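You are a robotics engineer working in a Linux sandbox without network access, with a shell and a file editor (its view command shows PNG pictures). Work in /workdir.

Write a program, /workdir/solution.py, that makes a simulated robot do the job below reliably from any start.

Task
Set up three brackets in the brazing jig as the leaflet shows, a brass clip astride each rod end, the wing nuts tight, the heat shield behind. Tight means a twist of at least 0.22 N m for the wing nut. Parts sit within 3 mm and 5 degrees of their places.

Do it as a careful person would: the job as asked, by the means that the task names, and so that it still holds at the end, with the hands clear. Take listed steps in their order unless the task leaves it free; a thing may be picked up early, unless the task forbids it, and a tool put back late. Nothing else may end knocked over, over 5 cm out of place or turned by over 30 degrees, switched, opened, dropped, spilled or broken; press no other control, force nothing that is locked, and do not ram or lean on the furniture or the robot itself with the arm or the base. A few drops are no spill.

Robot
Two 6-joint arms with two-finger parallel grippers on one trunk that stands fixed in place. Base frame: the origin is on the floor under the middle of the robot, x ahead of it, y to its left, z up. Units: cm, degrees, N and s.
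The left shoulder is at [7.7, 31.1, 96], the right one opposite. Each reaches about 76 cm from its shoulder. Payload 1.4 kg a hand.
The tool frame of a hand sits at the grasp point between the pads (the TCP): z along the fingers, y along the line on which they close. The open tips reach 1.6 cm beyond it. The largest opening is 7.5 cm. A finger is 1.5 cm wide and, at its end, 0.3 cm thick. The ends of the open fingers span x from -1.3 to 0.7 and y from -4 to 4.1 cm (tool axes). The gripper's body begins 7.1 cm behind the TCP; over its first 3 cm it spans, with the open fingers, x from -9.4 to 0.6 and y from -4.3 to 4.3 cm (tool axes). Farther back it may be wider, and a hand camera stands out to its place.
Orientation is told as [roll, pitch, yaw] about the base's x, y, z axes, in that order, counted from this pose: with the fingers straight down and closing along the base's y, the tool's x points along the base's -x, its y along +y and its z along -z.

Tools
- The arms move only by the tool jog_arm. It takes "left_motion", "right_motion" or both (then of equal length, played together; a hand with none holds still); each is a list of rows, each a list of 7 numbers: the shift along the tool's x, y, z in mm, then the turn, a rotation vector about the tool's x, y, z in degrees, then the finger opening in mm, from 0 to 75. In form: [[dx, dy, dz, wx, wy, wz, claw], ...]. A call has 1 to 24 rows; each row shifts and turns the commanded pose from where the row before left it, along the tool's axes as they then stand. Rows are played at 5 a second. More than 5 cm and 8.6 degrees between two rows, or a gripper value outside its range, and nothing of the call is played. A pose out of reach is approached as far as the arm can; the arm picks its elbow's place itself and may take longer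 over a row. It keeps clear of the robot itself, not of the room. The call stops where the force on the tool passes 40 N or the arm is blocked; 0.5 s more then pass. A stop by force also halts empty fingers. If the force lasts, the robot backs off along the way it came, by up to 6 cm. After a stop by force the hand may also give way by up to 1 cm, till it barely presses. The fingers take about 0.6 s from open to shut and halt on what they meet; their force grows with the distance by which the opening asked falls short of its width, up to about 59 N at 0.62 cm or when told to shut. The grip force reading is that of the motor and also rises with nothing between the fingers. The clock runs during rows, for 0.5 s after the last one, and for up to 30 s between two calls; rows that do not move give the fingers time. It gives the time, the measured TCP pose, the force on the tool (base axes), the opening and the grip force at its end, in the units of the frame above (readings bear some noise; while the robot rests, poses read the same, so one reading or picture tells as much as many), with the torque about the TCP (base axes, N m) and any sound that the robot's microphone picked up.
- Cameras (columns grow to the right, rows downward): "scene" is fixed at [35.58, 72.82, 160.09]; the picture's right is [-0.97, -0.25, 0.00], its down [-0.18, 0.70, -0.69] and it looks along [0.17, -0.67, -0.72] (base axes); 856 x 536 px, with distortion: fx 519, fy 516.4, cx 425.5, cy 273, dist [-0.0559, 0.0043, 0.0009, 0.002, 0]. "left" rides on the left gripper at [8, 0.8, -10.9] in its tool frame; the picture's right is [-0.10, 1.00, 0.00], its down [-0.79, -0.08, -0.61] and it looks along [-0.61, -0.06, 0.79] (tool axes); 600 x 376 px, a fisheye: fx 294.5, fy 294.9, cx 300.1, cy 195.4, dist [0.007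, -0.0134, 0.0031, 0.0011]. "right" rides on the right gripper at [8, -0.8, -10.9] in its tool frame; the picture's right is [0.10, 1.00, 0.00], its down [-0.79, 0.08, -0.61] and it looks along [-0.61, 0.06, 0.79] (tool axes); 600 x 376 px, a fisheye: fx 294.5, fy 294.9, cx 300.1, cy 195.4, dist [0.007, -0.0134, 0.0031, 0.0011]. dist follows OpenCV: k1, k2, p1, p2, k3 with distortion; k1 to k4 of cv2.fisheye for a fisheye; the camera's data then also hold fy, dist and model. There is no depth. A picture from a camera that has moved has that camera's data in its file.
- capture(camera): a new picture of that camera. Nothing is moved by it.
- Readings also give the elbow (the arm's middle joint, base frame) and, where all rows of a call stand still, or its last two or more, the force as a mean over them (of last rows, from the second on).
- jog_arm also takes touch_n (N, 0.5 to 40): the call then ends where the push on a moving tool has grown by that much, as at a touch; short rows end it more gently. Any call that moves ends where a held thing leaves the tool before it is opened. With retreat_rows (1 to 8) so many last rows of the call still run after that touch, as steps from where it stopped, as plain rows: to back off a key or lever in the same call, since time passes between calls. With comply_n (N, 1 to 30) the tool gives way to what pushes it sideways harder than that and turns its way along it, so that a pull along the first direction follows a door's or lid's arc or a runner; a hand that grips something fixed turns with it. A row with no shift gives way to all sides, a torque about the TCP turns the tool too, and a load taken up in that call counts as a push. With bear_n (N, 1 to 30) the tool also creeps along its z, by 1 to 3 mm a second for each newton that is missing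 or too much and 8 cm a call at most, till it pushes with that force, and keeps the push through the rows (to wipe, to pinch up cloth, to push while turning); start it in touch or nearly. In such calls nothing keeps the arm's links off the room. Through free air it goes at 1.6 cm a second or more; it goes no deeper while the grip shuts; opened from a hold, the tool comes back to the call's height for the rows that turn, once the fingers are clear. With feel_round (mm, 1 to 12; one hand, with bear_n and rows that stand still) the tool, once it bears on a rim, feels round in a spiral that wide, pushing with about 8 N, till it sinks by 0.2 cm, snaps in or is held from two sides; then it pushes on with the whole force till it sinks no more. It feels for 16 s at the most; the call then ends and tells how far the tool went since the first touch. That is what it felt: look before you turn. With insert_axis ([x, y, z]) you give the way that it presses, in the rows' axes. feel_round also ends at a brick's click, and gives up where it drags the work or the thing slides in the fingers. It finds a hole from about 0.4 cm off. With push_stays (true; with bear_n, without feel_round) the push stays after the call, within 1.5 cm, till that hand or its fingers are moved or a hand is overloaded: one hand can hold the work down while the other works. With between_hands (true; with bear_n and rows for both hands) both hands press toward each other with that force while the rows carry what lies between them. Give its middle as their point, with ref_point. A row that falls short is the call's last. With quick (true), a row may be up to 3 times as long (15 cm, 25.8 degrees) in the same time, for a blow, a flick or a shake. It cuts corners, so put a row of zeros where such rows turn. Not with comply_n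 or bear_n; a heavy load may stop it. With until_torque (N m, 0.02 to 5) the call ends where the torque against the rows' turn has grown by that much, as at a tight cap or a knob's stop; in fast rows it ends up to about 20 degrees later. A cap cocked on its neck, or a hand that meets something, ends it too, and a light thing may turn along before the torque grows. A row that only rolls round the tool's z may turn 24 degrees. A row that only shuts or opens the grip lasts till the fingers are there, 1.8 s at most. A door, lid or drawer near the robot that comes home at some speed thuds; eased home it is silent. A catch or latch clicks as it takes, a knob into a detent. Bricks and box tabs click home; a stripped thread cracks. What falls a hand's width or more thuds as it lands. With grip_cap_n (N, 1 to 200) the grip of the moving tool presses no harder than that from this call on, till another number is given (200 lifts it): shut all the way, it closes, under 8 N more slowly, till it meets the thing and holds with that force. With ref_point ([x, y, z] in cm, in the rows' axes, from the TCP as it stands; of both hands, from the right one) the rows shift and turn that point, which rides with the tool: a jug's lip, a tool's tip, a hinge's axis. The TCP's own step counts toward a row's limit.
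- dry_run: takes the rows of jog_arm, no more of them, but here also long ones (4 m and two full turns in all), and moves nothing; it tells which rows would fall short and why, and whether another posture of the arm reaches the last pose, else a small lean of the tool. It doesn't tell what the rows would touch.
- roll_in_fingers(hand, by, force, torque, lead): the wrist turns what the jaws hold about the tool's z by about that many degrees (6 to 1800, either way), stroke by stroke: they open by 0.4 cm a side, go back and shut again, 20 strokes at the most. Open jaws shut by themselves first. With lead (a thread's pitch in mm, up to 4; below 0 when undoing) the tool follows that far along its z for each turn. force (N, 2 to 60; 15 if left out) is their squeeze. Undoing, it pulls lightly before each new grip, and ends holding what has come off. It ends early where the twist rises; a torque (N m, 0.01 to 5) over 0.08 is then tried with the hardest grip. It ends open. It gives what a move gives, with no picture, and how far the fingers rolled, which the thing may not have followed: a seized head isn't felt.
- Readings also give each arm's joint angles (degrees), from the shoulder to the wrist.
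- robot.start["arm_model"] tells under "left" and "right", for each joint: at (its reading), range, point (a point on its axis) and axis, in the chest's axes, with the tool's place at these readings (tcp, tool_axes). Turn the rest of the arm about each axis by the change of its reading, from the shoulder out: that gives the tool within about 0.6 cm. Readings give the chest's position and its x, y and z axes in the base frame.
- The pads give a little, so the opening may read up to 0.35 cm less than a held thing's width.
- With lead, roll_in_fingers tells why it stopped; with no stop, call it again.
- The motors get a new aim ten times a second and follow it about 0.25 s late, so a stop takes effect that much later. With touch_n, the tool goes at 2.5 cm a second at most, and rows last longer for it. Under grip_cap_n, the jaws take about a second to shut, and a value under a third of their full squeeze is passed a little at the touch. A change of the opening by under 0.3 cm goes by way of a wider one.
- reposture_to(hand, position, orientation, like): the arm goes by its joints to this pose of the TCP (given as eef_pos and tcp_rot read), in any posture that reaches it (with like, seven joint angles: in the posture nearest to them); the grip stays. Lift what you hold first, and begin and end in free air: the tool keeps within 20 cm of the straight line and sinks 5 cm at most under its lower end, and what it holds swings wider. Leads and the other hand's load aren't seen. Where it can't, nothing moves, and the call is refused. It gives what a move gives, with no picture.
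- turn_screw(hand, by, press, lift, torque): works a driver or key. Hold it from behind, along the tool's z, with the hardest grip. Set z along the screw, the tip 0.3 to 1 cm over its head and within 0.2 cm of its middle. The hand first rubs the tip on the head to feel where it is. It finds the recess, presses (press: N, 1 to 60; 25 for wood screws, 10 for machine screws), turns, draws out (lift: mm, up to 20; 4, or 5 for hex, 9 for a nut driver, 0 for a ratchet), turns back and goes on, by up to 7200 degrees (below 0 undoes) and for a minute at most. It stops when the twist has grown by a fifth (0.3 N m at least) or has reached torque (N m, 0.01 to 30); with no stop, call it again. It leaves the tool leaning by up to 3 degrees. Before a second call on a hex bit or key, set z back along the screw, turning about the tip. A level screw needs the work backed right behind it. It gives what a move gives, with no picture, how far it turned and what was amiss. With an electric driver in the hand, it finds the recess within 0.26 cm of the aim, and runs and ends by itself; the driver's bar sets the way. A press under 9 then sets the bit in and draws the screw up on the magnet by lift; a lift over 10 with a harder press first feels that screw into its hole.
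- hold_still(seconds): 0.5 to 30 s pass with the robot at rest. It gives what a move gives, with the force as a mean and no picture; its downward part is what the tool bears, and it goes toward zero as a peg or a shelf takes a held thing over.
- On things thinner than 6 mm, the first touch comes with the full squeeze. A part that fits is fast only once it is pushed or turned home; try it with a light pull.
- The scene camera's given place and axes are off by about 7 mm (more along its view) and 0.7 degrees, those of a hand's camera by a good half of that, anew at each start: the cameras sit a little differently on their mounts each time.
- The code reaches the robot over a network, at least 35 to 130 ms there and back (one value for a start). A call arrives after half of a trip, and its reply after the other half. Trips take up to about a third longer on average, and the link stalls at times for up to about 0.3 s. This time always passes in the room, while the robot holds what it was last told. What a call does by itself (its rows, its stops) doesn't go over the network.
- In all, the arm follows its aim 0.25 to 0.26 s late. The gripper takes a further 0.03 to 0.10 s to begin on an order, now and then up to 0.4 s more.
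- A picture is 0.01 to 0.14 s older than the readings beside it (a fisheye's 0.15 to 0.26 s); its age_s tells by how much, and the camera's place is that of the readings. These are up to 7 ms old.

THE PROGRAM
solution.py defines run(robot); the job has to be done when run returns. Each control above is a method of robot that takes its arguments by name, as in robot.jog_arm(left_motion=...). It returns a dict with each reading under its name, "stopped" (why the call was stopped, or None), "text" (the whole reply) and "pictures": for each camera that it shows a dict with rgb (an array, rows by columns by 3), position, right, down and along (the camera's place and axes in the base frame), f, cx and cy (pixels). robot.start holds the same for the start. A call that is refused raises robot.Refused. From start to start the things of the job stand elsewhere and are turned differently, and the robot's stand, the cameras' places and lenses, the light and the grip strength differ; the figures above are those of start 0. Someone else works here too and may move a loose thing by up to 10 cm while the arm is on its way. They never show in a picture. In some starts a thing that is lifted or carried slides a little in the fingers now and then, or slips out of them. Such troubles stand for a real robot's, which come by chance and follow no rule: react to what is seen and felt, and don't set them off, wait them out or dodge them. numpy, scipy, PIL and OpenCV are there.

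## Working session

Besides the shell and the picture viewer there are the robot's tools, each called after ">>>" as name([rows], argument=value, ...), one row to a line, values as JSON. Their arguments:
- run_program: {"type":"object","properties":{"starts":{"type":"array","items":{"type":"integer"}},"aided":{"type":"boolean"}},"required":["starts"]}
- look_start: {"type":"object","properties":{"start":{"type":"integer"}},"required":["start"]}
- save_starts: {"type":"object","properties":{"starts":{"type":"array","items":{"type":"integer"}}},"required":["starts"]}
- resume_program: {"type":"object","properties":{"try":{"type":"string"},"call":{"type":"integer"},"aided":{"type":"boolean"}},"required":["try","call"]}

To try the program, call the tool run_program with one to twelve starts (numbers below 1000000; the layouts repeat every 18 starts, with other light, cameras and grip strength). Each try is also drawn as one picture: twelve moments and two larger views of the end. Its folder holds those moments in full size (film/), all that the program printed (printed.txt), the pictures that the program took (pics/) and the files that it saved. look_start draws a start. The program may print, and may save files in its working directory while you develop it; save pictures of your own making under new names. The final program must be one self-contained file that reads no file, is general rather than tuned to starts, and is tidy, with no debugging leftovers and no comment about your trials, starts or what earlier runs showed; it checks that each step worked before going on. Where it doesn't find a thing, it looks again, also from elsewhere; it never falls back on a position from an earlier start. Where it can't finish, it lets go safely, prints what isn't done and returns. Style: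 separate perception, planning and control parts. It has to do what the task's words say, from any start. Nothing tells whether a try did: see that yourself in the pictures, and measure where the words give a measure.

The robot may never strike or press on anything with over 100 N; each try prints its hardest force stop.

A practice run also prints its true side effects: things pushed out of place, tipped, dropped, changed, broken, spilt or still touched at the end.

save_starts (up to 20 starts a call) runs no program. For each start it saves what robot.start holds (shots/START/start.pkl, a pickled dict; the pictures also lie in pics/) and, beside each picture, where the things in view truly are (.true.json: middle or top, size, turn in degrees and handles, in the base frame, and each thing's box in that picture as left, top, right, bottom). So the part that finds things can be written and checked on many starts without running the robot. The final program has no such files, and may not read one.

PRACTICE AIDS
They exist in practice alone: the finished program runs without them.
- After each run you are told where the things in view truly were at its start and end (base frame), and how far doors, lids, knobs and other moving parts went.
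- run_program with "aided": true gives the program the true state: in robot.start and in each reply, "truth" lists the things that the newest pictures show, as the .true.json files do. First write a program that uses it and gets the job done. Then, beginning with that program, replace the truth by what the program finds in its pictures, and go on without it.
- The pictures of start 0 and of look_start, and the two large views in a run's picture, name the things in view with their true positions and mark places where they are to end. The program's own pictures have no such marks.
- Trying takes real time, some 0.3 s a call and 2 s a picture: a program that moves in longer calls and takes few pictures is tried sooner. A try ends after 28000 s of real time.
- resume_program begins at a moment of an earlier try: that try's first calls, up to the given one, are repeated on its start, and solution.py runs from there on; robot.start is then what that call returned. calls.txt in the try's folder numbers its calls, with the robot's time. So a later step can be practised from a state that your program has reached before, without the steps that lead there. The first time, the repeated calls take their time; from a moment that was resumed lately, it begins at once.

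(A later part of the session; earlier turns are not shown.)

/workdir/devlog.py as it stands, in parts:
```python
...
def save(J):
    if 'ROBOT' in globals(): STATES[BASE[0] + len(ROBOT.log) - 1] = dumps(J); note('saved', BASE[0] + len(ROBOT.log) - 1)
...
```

>>> run_program(starts=[252,253,254,255,256,257], aided=false)

```text
start 252: the program ran to its end; ended at 2551 s after 1550 calls; force stops 0; side effects: none; picture: runs/045_start252/film.png
truly, at the start (base frame, cm): sheet offcut middle [48.7, 35.6, 75.9], turned -91.0 degrees; bent rod middle [68.8, -29.2, 76.2], turned -87.0 degrees; clamp strap middle [57.2, -31.9, 75.6], turned -80.0 degrees; brass clip middle [48.7, 26.3, 75.3], turned -93.0 degrees; brass clip middle [48.4, 21.5, 75.3], turned -100.0 degrees; sheet offcut middle [56.7, 35.2, 75.9], turned -96.0 degrees; bent rod middle [69.1, -37.4, 76.2], turned -90.0 degrees; clamp strap middle [58.0, -44.6, 75.6], turned 112.0 degrees; brass clip middle [56.2, 25.9, 75.3], turned -86.0 degrees; brass clip middle [55.9, 21.1, 75.3], turned -93.0 degrees; sheet offcut middle [64.6, 34.8, 75.9], turned -92.0 degrees; bent rod middle [69.4, -45.6, 76.2], turned -86.0 degrees; clamp strap middle [48.6, -53.5, 74.7], turned 149.0 degrees; brass clip middle [63.7, 25.5, 75.3], turned -79.0 degrees; brass clip middle [63.4, 20.7, 75.3], turned -86.0 degrees; heat shield middle [72.9, 29.3, 78.7], turned -93.0 degrees
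truly, at the end (base frame, cm): sheet offcut middle [54.4, -17.2, 82.1], turned -90.0 degrees; bent rod middle [60.5, -5.6, 82.5], turned -90.0 degrees; clamp strap middle [60.6, 5.9, 83.1], turned -90.0 degrees; brass clip middle [55.5, -14.7, 82.6], turned -90.0 degrees; brass clip middle [55.7, -19.5, 82.6], turned -90.0 degrees; sheet offcut middle [54.4, -5.7, 82.1], turned -90.0 degrees; bent rod middle [60.5, 5.9, 82.5], turned -90.0 degrees; clamp strap middle [60.6, -5.6, 83.1], turned 91.0 degrees; brass clip middle [55.6, -3.2, 82.6], turned -89.0 degrees; brass clip middle [55.8, -8.0, 82.6], turned -91.0 degrees; sheet offcut middle [54.4, 5.8, 82.1], turned -90.0 degrees; bent rod middle [60.5, -17.1, 82.5], turned -90.0 degrees; clamp strap middle [60.6, -17.2, 83.1], turned 90.0 degrees; brass clip middle [55.6, 8.3, 82.6], turned -90.0 degrees; brass clip middle [55.9, 3.5, 82.6], turned -90.0 degrees; heat shield middle [69.6, -5.6, 85.0], turned -90.0 degrees
The three brackets are set up, the nuts are tight and the shield stands behind them.

start 253: the program ran to its end; ended at 1973 s after 1158 calls; force stops 0; side effects: none; picture: runs/045_start253/film.png
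truly, at the start (base frame, cm): sheet offcut middle [42.1, 43.1, 75.9], turned -87.0 degrees; bent rod middle [62.5, -20.4, 76.2], turned -89.0 degrees; clamp strap middle [39.7, -1.6, 74.7], turned -59.0 degrees; brass clip middle [42.8, 33.8, 75.3], turned -89.0 degrees; brass clip middle [42.8, 29.0, 75.3], turned -96.0 degrees; sheet offcut middle [50.1, 43.3, 75.9], turned -92.0 degrees; bent rod middle [62.5, -28.6, 76.2], turned -92.0 degrees; clamp strap middle [41.2, -44.0, 74.7], turned 161.0 degrees; brass clip middle [50.3, 34.0, 75.3], turned -82.0 degrees; sheet offcut middle [58.1, 43.4, 75.9], turned -88.0 degrees; bent rod middle [62.5, -36.8, 76.2], turned -88.0 degrees; clamp strap middle [56.1, -45.8, 74.7], turned 96.0 degrees; heat shield middle [66.7, 38.5, 78.7], turned -89.0 degrees; wing nut middle [42.4, -19.3, 75.9], turned 66.0 degrees; wing nut middle [42.6, -28.6, 75.9], turned -70.0 degrees; wing nut middle [42.6, -36.1, 75.9], turned -50.0 degrees
truly, at the end (base frame, cm): sheet offcut middle [49.4, -7.2, 82.1], turned -89.0 degrees; bent rod middle [55.5, 15.9, 82.5], turned -91.0 degrees; clamp strap middle [55.7, -7.1, 83.1], turned -91.0 degrees; brass clip middle [50.5, -9.4, 82.6], turned -90.0 degrees; brass clip middle [50.6, -4.7, 82.6], turned -90.0 degrees; sheet offcut middle [49.4, 4.3, 82.1], turned -90.0 degrees; bent rod middle [55.5, -7.1, 82.5], turned -90.0 degrees; clamp strap middle [55.6, 15.9, 83.1], turned -89.0 degrees; brass clip middle [50.5, 2.0, 82.6], turned -90.0 degrees; brass clip middle [50.5, 6.8, 82.6], turned -90.0 degrees; sheet offcut middle [49.4, 15.8, 82.1], turned -90.0 degrees; bent rod middle [55.5, 4.4, 82.5], turned -90.0 degrees; clamp strap middle [55.7, 4.4, 83.1], turned 89.0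 degrees; brass clip middle [50.6, 18.3, 82.6], turned -90.0 degrees; brass clip middle [50.6, 13.5, 82.6], turned -90.0 degrees; heat shield middle [64.6, 4.4, 85.0], turned -90.0 degrees
The three brackets are set up, the nuts are tight and the shield stands behind them.

start 254: the program ran to its end; ended at 1750 s after 1060 calls; force stops 0; side effects: none; picture: runs/045_start254/film.png
truly, at the start (base frame, cm): sheet offcut middle [31.5, 34.2, 75.9], turned -87.0 degrees; bent rod middle [51.2, -29.1, 76.2], turned -89.0 degrees; clamp strap middle [26.7, -35.3, 75.1], turned -91.0 degrees; brass clip middle [32.1, 24.9, 75.3], turned -89.0 degrees; brass clip middle [32.1, 20.1, 75.3], turned -96.0 degrees; sheet offcut middle [39.5, 34.3, 75.9], turned -92.0 degrees; bent rod middle [51.2, -37.3, 76.2], turned -92.0 degrees; clamp strap middle [30.2, -52.9, 74.7], turned -33.0 degrees; brass clip middle [39.6, 25.0, 75.3], turned -82.0 degrees; brass clip middle [39.6, 20.2, 75.3], turned -89.0 degrees; sheet offcut middle [47.5, 34.4, 75.9], turned -88.0 degrees; bent rod middle [51.3, -45.5, 76.2], turned -88.0 degrees; clamp strap middle [64.5, -31.9, 74.7], turned -54.0 degrees; brass clip middle [47.1, 25.1, 75.3], turned -75.0 degrees; brass clip middle [47.1, 20.3, 75.3], turned -82.0 degrees; heat shield middle [56.0, 29.4, 78.7], turned -89.0 degrees
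truly, at the end (base frame, cm): sheet offcut middle [39.4, -17.2, 82.1], turned -89.0 degrees; bent rod middle [45.5, 5.9, 82.5], turned -90.0 degrees; clamp strap middle [45.6, -17.0, 83.1], turned -90.0 degrees; brass clip middle [40.6, -7.9, 82.6], turned -90.0 degrees; brass clip middle [40.6, -3.1, 82.6], turned -90.0 degrees; sheet offcut middle [39.4, -5.7, 82.1], turned -89.0 degrees; bent rod middle [45.5, -17.1, 82.5], turned -90.0 degrees; clamp strap middle [45.5, 5.8, 83.1], turned 92.0 degrees; brass clip middle [40.6, -14.7, 82.6], turned -90.0 degrees; brass clip middle [40.5, -19.5, 82.6], turned -91.0 degrees; sheet offcut middle [39.4, 5.7, 82.1], turned -91.0 degrees; bent rod middle [45.5, -5.6, 82.5], turned -91.0 degrees; clamp strap middle [45.6, -5.6, 83.1], turned -90.0 degrees; brass clip middle [40.5, 3.4, 82.6], turned -90.0 degrees; brass clip middle [40.6, 8.2, 82.6], turned -90.0 degrees; heat shield middle [54.6, -5.5, 85.0], turned -90.0 degrees
The three brackets are set up, the nuts are tight and the shield stands behind them.

start 255: the program ran to its end; ended at 1892 s after 1166 calls; force stops 0; side effects: none; picture: runs/045_start255/film.png
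truly, at the start (base frame, cm): sheet offcut middle [38.5, 33.9, 75.9], turned -88.0 degrees; bent rod middle [57.5, -30.4, 76.2], turned -89.0 degrees; clamp strap middle [51.0, -56.6, 74.7], turned 161.0 degrees; brass clip middle [39.0, 24.6, 75.3], turned -90.0 degrees; brass clip middle [39.1, 19.8, 75.3], turned -97.0 degrees; sheet offcut middle [46.5, 34.0, 75.9], turned -93.0 degrees; bent rod middle [57.5, -38.6, 76.2], turned -92.0 degrees; clamp strap middle [67.9, -18.8, 74.7], turned -6.0 degrees; brass clip middle [46.5, 24.7, 75.3], turned -83.0 degrees; brass clip middle [46.6, 19.9, 75.3], turned -90.0 degrees; sheet offcut middle [54.5, 34.1, 75.9], turned -89.0 degrees; bent rod middle [57.5, -46.8, 76.2], turned -89.0 degrees; clamp strap middle [43.8, -50.2, 75.3], turned 90.0 degrees; brass clip middle [54.0, 24.7, 75.3], turned -76.0 degrees; brass clip middle [54.1, 20.0, 75.3], turned -83.0 degrees; heat shield middle [63.0, 29.0, 78.7], turned -90.0 degrees
truly, at the end (base frame, cm): sheet offcut middle [44.4, -17.2, 82.1], turned -89.0 degrees; bent rod middle [50.5, 5.9, 82.5], turned -90.0 degrees; clamp strap middle [50.6, -5.6, 83.1], turned -89.0 degrees; brass clip middle [45.6, -8.0, 82.6], turned -91.0 degrees; brass clip middle [45.5, -19.5, 82.6], turned -91.0 degrees; sheet offcut middle [44.4, -5.7, 82.1], turned -90.0 degrees; bent rod middle [50.5, -5.6, 82.5], turned -91.0 degrees; clamp strap middle [50.5, -17.1, 83.1], turned 90.0 degrees; brass clip middle [45.6, -14.6, 82.6], turned -90.0 degrees; brass clip middle [45.7, -3.2, 82.6], turned -90.0 degrees; sheet offcut middle [44.4, 5.8, 82.1], turned -90.0 degrees; bent rod middle [50.5, -17.1, 82.5], turned -91.0 degrees; clamp strap middle [50.6, 5.9, 83.1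], turned 91.0 degrees; brass clip middle [45.8, 8.3, 82.6], turned -90.0 degrees; brass clip middle [45.5, 3.5, 82.6], turned -91.0 degrees; heat shield middle [59.6, -5.7, 85.0], turned -90.0 degrees
The three brackets are set up, the nuts are tight and the shield stands behind them.

start 256: the program ran to its end; ended at 2553 s after 1427 calls; force stops 1, the hardest at 40 N; side effects: none; picture: runs/045_start256/film.png
truly, at the start (base frame, cm): sheet offcut middle [43.3, 31.1, 75.9], turned -91.0 degrees; bent rod middle [62.4, -34.8, 76.2], turned -90.0 degrees; clamp strap middle [70.7, -25.9, 74.7], turned 86.0 degrees; brass clip middle [43.3, 21.8, 75.3], turned -93.0 degrees; brass clip middle [43.0, 17.0, 75.3], turned -100.0 degrees; sheet offcut middle [51.3, 30.6, 75.9], turned -96.0 degrees; bent rod middle [62.3, -43.0, 76.2], turned -93.0 degrees; clamp strap middle [50.1, -42.8, 75.6], turned -4.0 degrees; brass clip middle [50.8, 21.4, 75.3], turned -86.0 degrees; brass clip middle [50.5, 16.6, 75.3], turned -93.0 degrees; sheet offcut middle [59.3, 30.2, 75.9], turned -92.0 degrees; bent rod middle [62.2, -51.2, 76.2], turned -89.0 degrees; clamp strap middle [50.6, -47.7, 75.6], turned 157.0 degrees; brass clip middle [58.3, 20.9, 75.3], turned -79.0 degrees; brass clip middle [58.0, 16.1, 75.3], turned -86.0 degrees; heat shield middle [67.5, 24.6, 78.7], turned -93.0 degrees
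truly, at the end (base frame, cm): sheet offcut middle [49.4, -22.2, 82.1], turned -90.0 degrees; bent rod middle [55.5, 0.9, 82.5], turned -91.0 degrees; clamp strap middle [70.8, -30.4, 74.7], turned 95.0 degrees; brass clip middle [50.7, -13.0, 82.6], turned -90.0 degrees; brass clip middle [50.8, -19.7, 82.6], turned -89.0 degrees; sheet offcut middle [49.4, -10.7, 82.1], turned -90.0 degrees; bent rod middle [55.5, -10.5, 82.5], turned -90.0 degrees; clamp strap middle [55.6, -10.5, 83.1], turned 92.0 degrees; brass clip middle [50.6, -8.1, 82.6], turned -90.0 degrees; brass clip middle [50.6, -24.5, 82.6], turned -90.0 degrees; sheet offcut middle [49.4, 0.8, 82.1], turned -90.0 degrees; bent rod middle [55.5, -22.1, 82.5], turned -90.0 degrees; clamp strap middle [55.6, 0.8, 83.1], turned 89.0 degrees; brass clip middle [50.5, 3.4, 82.6], turned -90.0 degrees; brass clip middle [50.7, -1.5, 82.6], turned -90.0 degrees; heat shield middle [64.6, -10.5, 85.0], turned -90.0 degrees
Not done: the right bracket, from its strap on: a strap would not sit.

start 257: the program ran to its end; ended at 2447 s after 1448 calls; force stops 0; side effects: none; picture: runs/045_start257/film.png
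truly, at the start (base frame, cm): sheet offcut middle [48.3, 35.9, 75.9], turned -87.0 degrees; bent rod middle [68.8, -29.7, 76.2], turned -90.0 degrees; clamp strap middle [46.2, -55.5, 74.7], turned 110.0 degrees; brass clip middle [48.9, 26.6, 75.3], turned -89.0 degrees; brass clip middle [48.9, 21.8, 75.3], turned -96.0 degrees; sheet offcut middle [56.3, 36.0, 75.9], turned -92.0 degrees; bent rod middle [68.6, -37.9, 76.2], turned -93.0 degrees; clamp strap middle [59.2, -56.5, 74.7], turned 0.0 degrees; brass clip middle [56.4, 26.7, 75.3], turned -82.0 degrees; brass clip middle [56.4, 21.9, 75.3], turned -89.0 degrees; sheet offcut middle [64.3, 36.0, 75.9], turned -88.0 degrees; bent rod middle [68.5, -46.1, 76.2], turned -90.0 degrees; clamp strap middle [54.2, -37.1, 75.6], turned 119.0 degrees; brass clip middle [63.9, 26.7, 75.3], turned -75.0 degrees; brass clip middle [63.9, 21.9, 75.3], turned -82.0 degrees; heat shield middle [72.8, 31.0, 78.7], turned -89.0 degrees
truly, at the end (base frame, cm): sheet offcut middle [54.4, -17.2, 82.1], turned -90.0 degrees; bent rod middle [60.5, -17.1, 82.5], turned -91.0 degrees; clamp strap middle [60.6, -5.6, 83.1], turned 90.0 degrees; brass clip middle [55.6, -19.5, 82.6], turned -91.0 degrees; brass clip middle [55.6, -14.7, 82.6], turned -90.0 degrees; sheet offcut middle [54.4, -5.7, 82.1], turned -89.0 degrees; bent rod middle [60.5, -5.6, 82.5], turned -91.0 degrees; clamp strap middle [60.6, -17.1, 83.1], turned -90.0 degrees; brass clip middle [55.5, -7.9, 82.6], turned -90.0 degrees; brass clip middle [55.7, -3.2, 82.6], turned -90.0 degrees; sheet offcut middle [54.4, 5.8, 82.1], turned -90.0 degrees; bent rod middle [60.5, 5.9, 82.5], turned -90.0 degrees; clamp strap middle [60.7, 5.8, 83.1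], turned 91.0 degrees; brass clip middle [55.8, 3.6, 82.6], turned -90.0 degrees; brass clip middle [55.5, 8.4, 82.6], turned -90.0 degrees; heat shield middle [69.6, -5.6, 85.0], turned -90.0 degrees
The three brackets are set up, the nuts are tight and the shield stands behind them.
```

```bash
cd /workdir; for r in runs/045_start*; do echo $r $(stat -c %w $r | cut -c12-19) $(ls -tr $r/pics | head -1 | xargs -I{} stat -c %y $r/pics/{} | cut -c12-19) $(stat -c %y $r/film.png | cut -c12-19); done; cmp solution.py bak/final_0400.py && echo same; python3 - <<'EOF'
from PIL import Image
ims=[Image.open(f'/workdir/runs/045_start{s}/film.png') for s in range(252,258)]
w,h=ims[0].size;print(w,h)
cs=[im.crop((0,int(h*.56),w,h)).resize((900,int(900*.44*h/w))) for im in ims]
H=cs[0].size[1];o=Image.new('RGB',(1800,3*H))
for i,c in enumerate(cs): o.paste(c,(900*(i%2),H*(i//2)))
o.save('/workdir/v/a.png')
EOF
```

```text
runs/045_start252 04:01:51 00:00:00 00:00:00
runs/045_start253 04:01:51 00:00:00 00:00:00
runs/045_start254 04:01:50 00:00:00 00:00:00
runs/045_start255 04:02:37 00:00:00 00:00:00
runs/045_start256 04:02:37 00:00:00 00:00:00
runs/045_start257 04:01:50 00:00:00 00:00:00
same
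1280 1000
```

View /workdir/v/a.png

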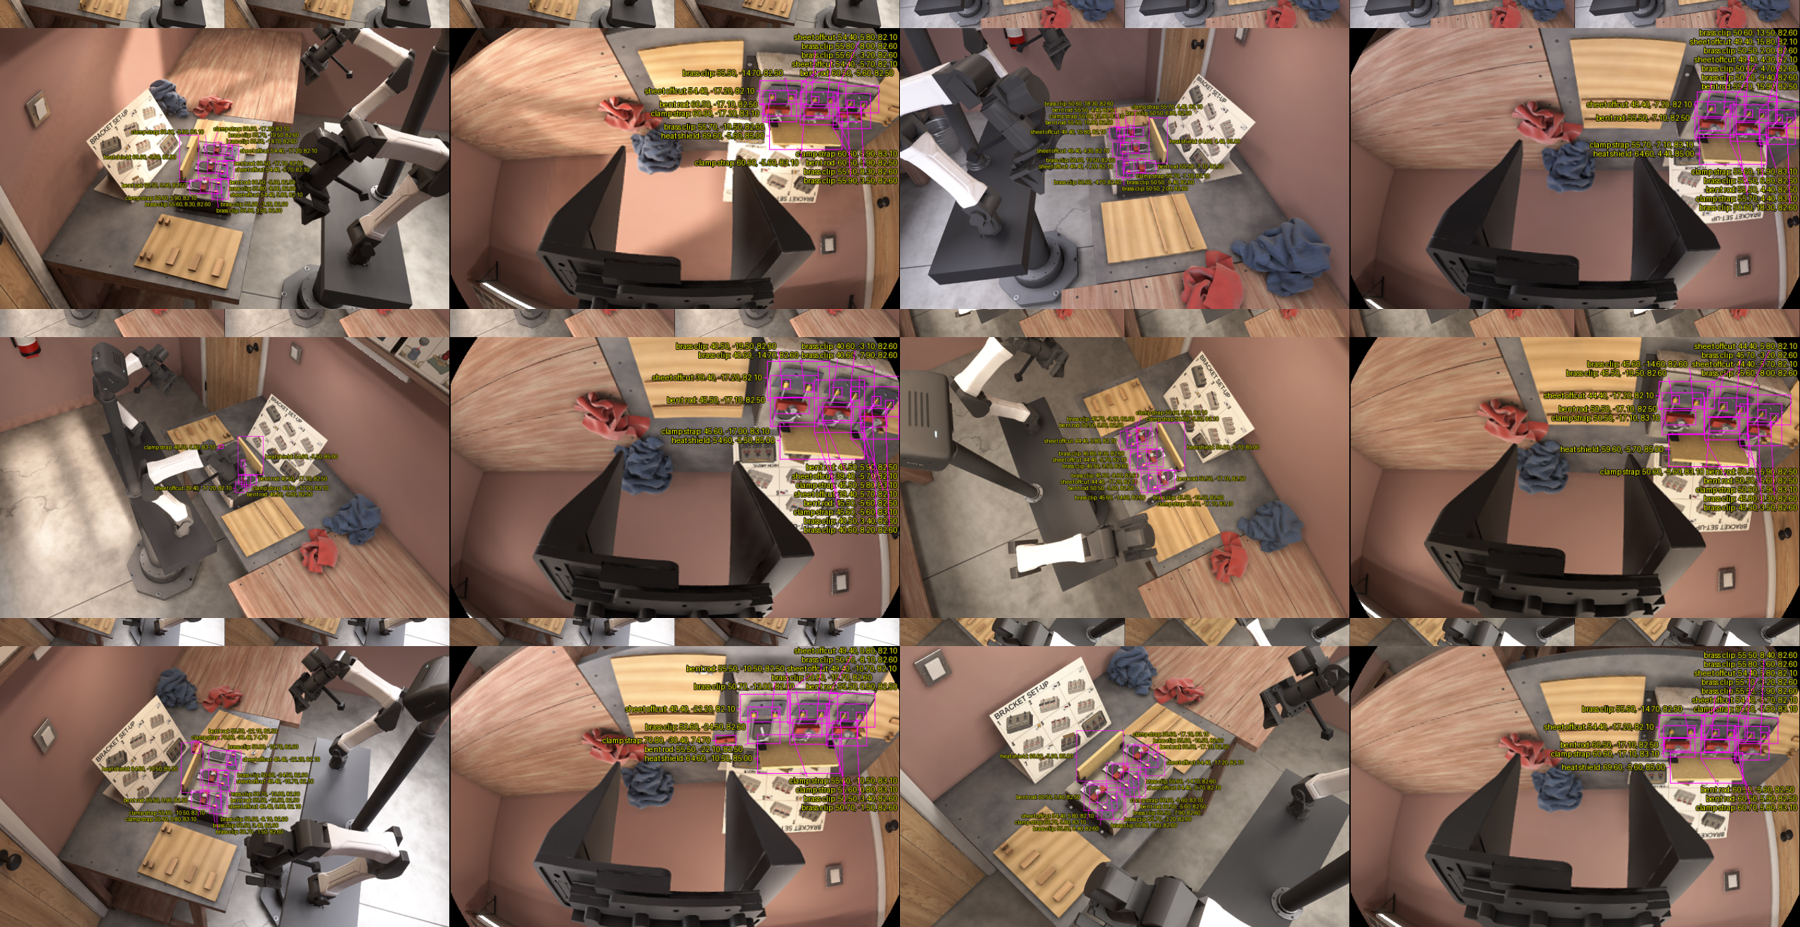

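```bash
cd /workdir; cut -d' ' -f4- runs/045_start25*/calls.txt | sort | uniq -c | sort -rn | head; python3 - <<'EOF'
from PIL import Image, ImageDraw
import glob
def pics(s): return sorted(glob.glob(f'/workdir/runs/045_start{s}/pics/*.png'),key=lambda x:int(x.split('/')[-1].split('_')[0]))
rows=[]
for s in (252,253,254,255,257):
    p=pics(s);rows.append([(s,f) for f in p[-8:][0:8:2]]+[(s,p[-3])])
p=pics(256);n=len(p)
sel=[p[int(n*k)] for k in (.60,.63,.66,.69,.72,.75,.78,.81,.84,.87)]
rows+= [[(256,f) for f in sel[:5]],[(256,f) for f in sel[5:]]]
o=Image.new('RGB',(5*380,len(rows)*238))
for i,r in enumerate(rows):
    for j,(s,f) in enumerate(r):
        im=Image.open(f).convert('RGB').resize((380,238));ImageDraw.Draw(im).text((4,4),f'{s} '+f.split('/')[-1],fill=(255,255,0));o.paste(im,(380*j,238*i))
o.save('/workdir/v/a.png')
EOF
```

```text
   4477 jog_arm
   1507 hold_still
   1447 capture
    378 reposture_to
```

View /workdir/v/a.png

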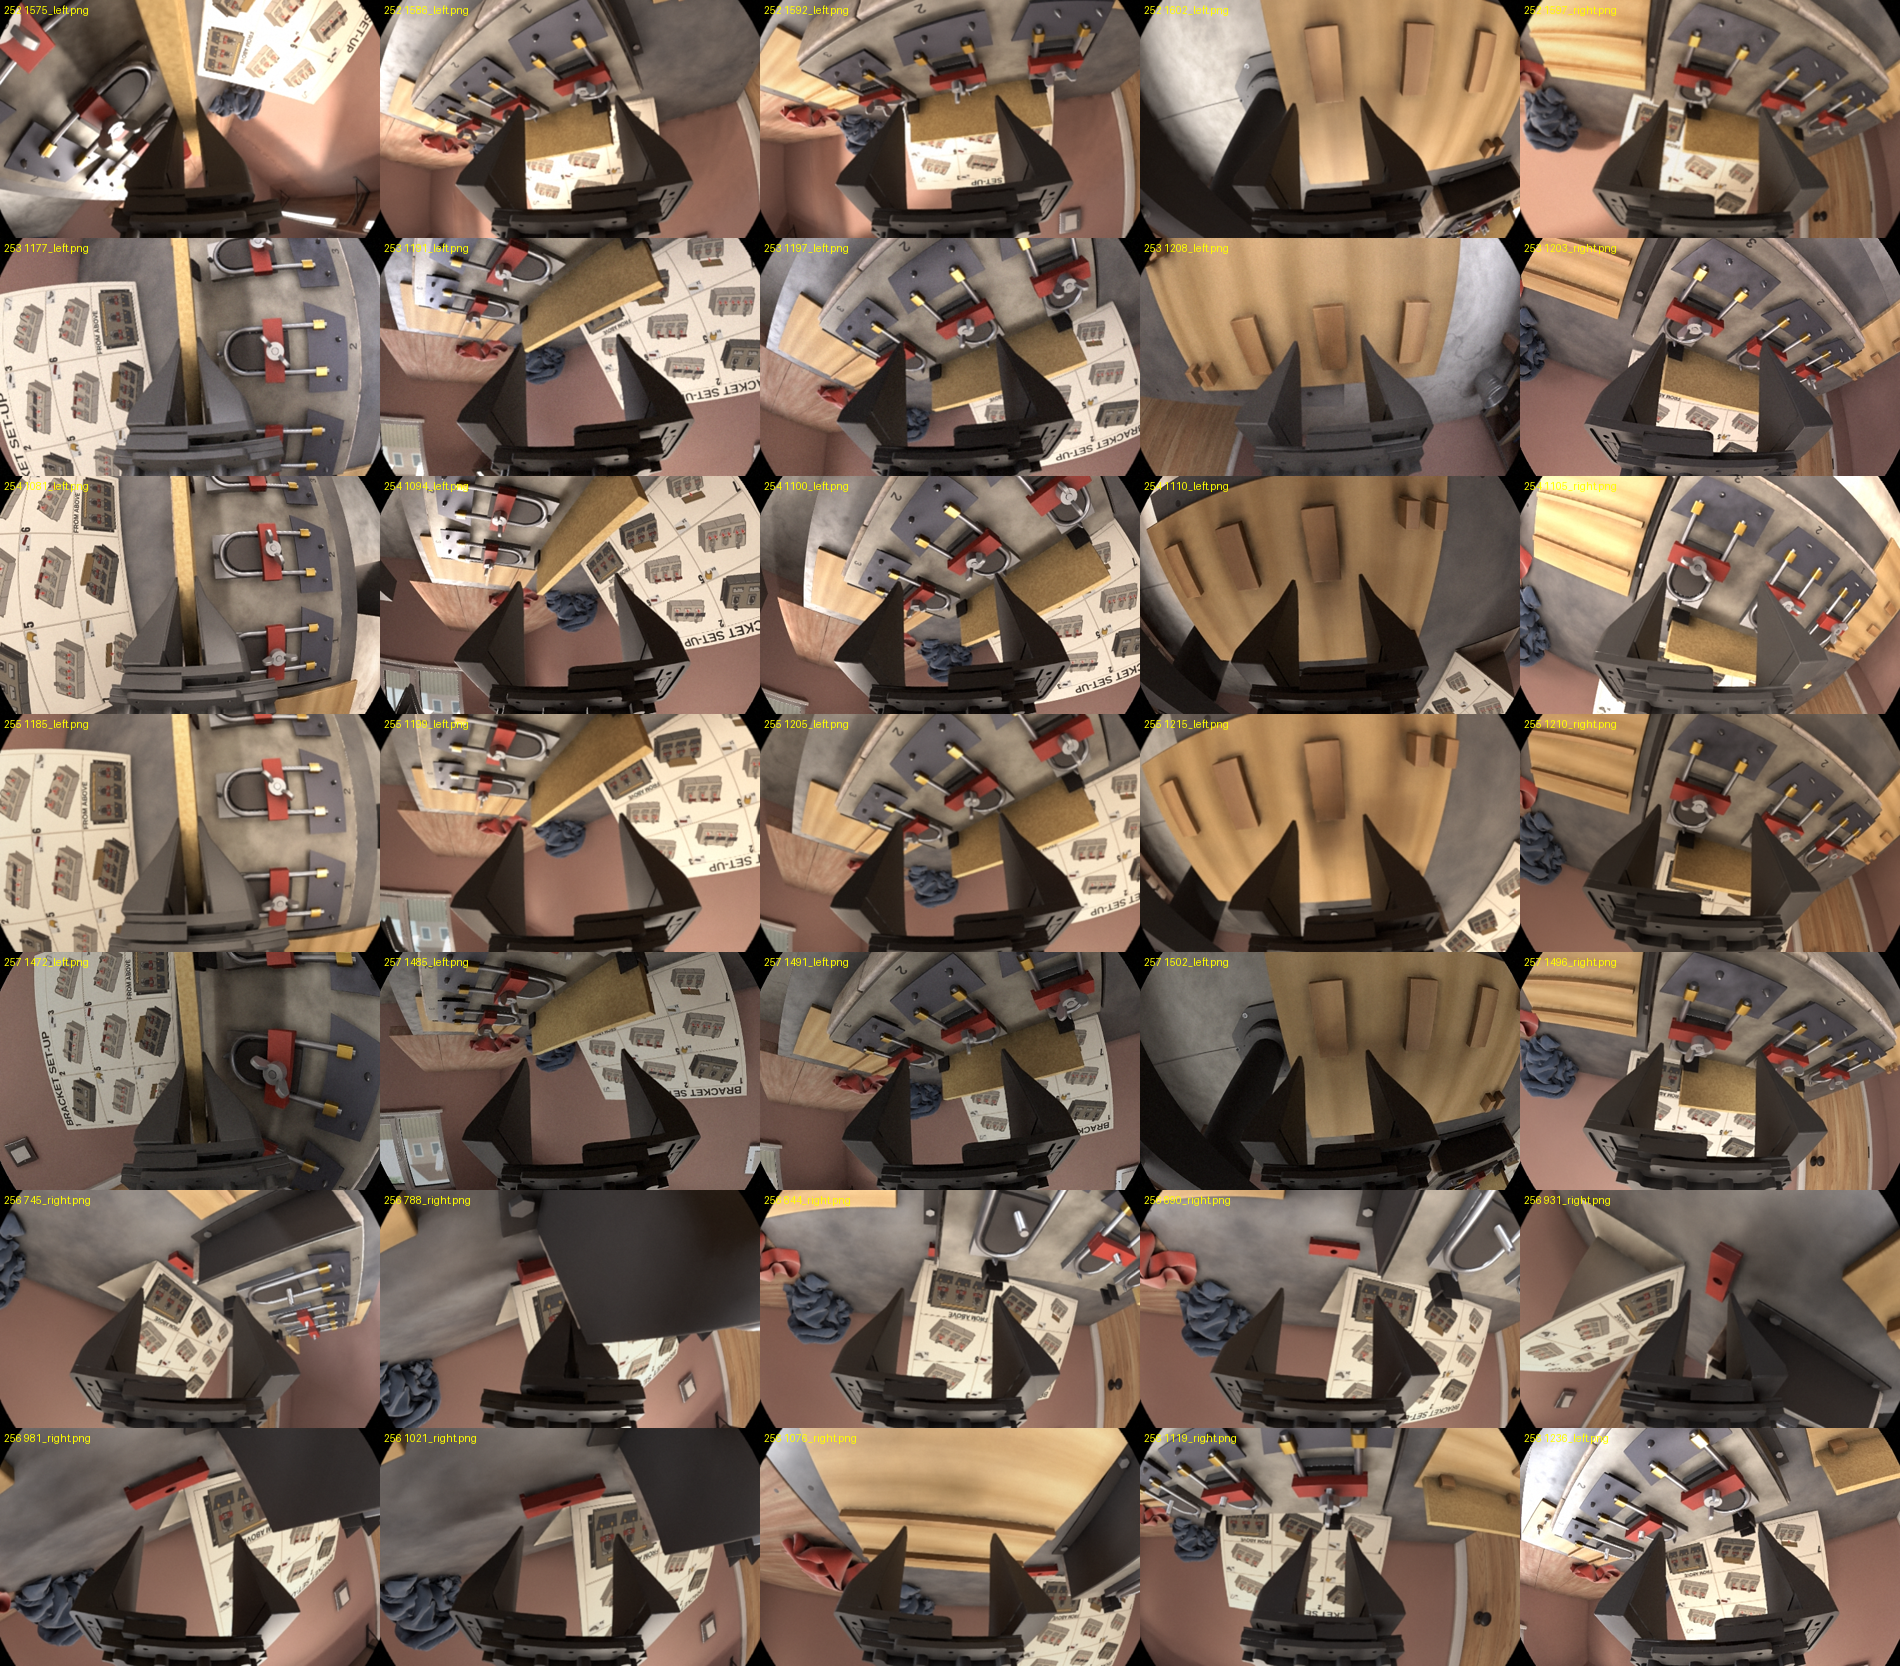

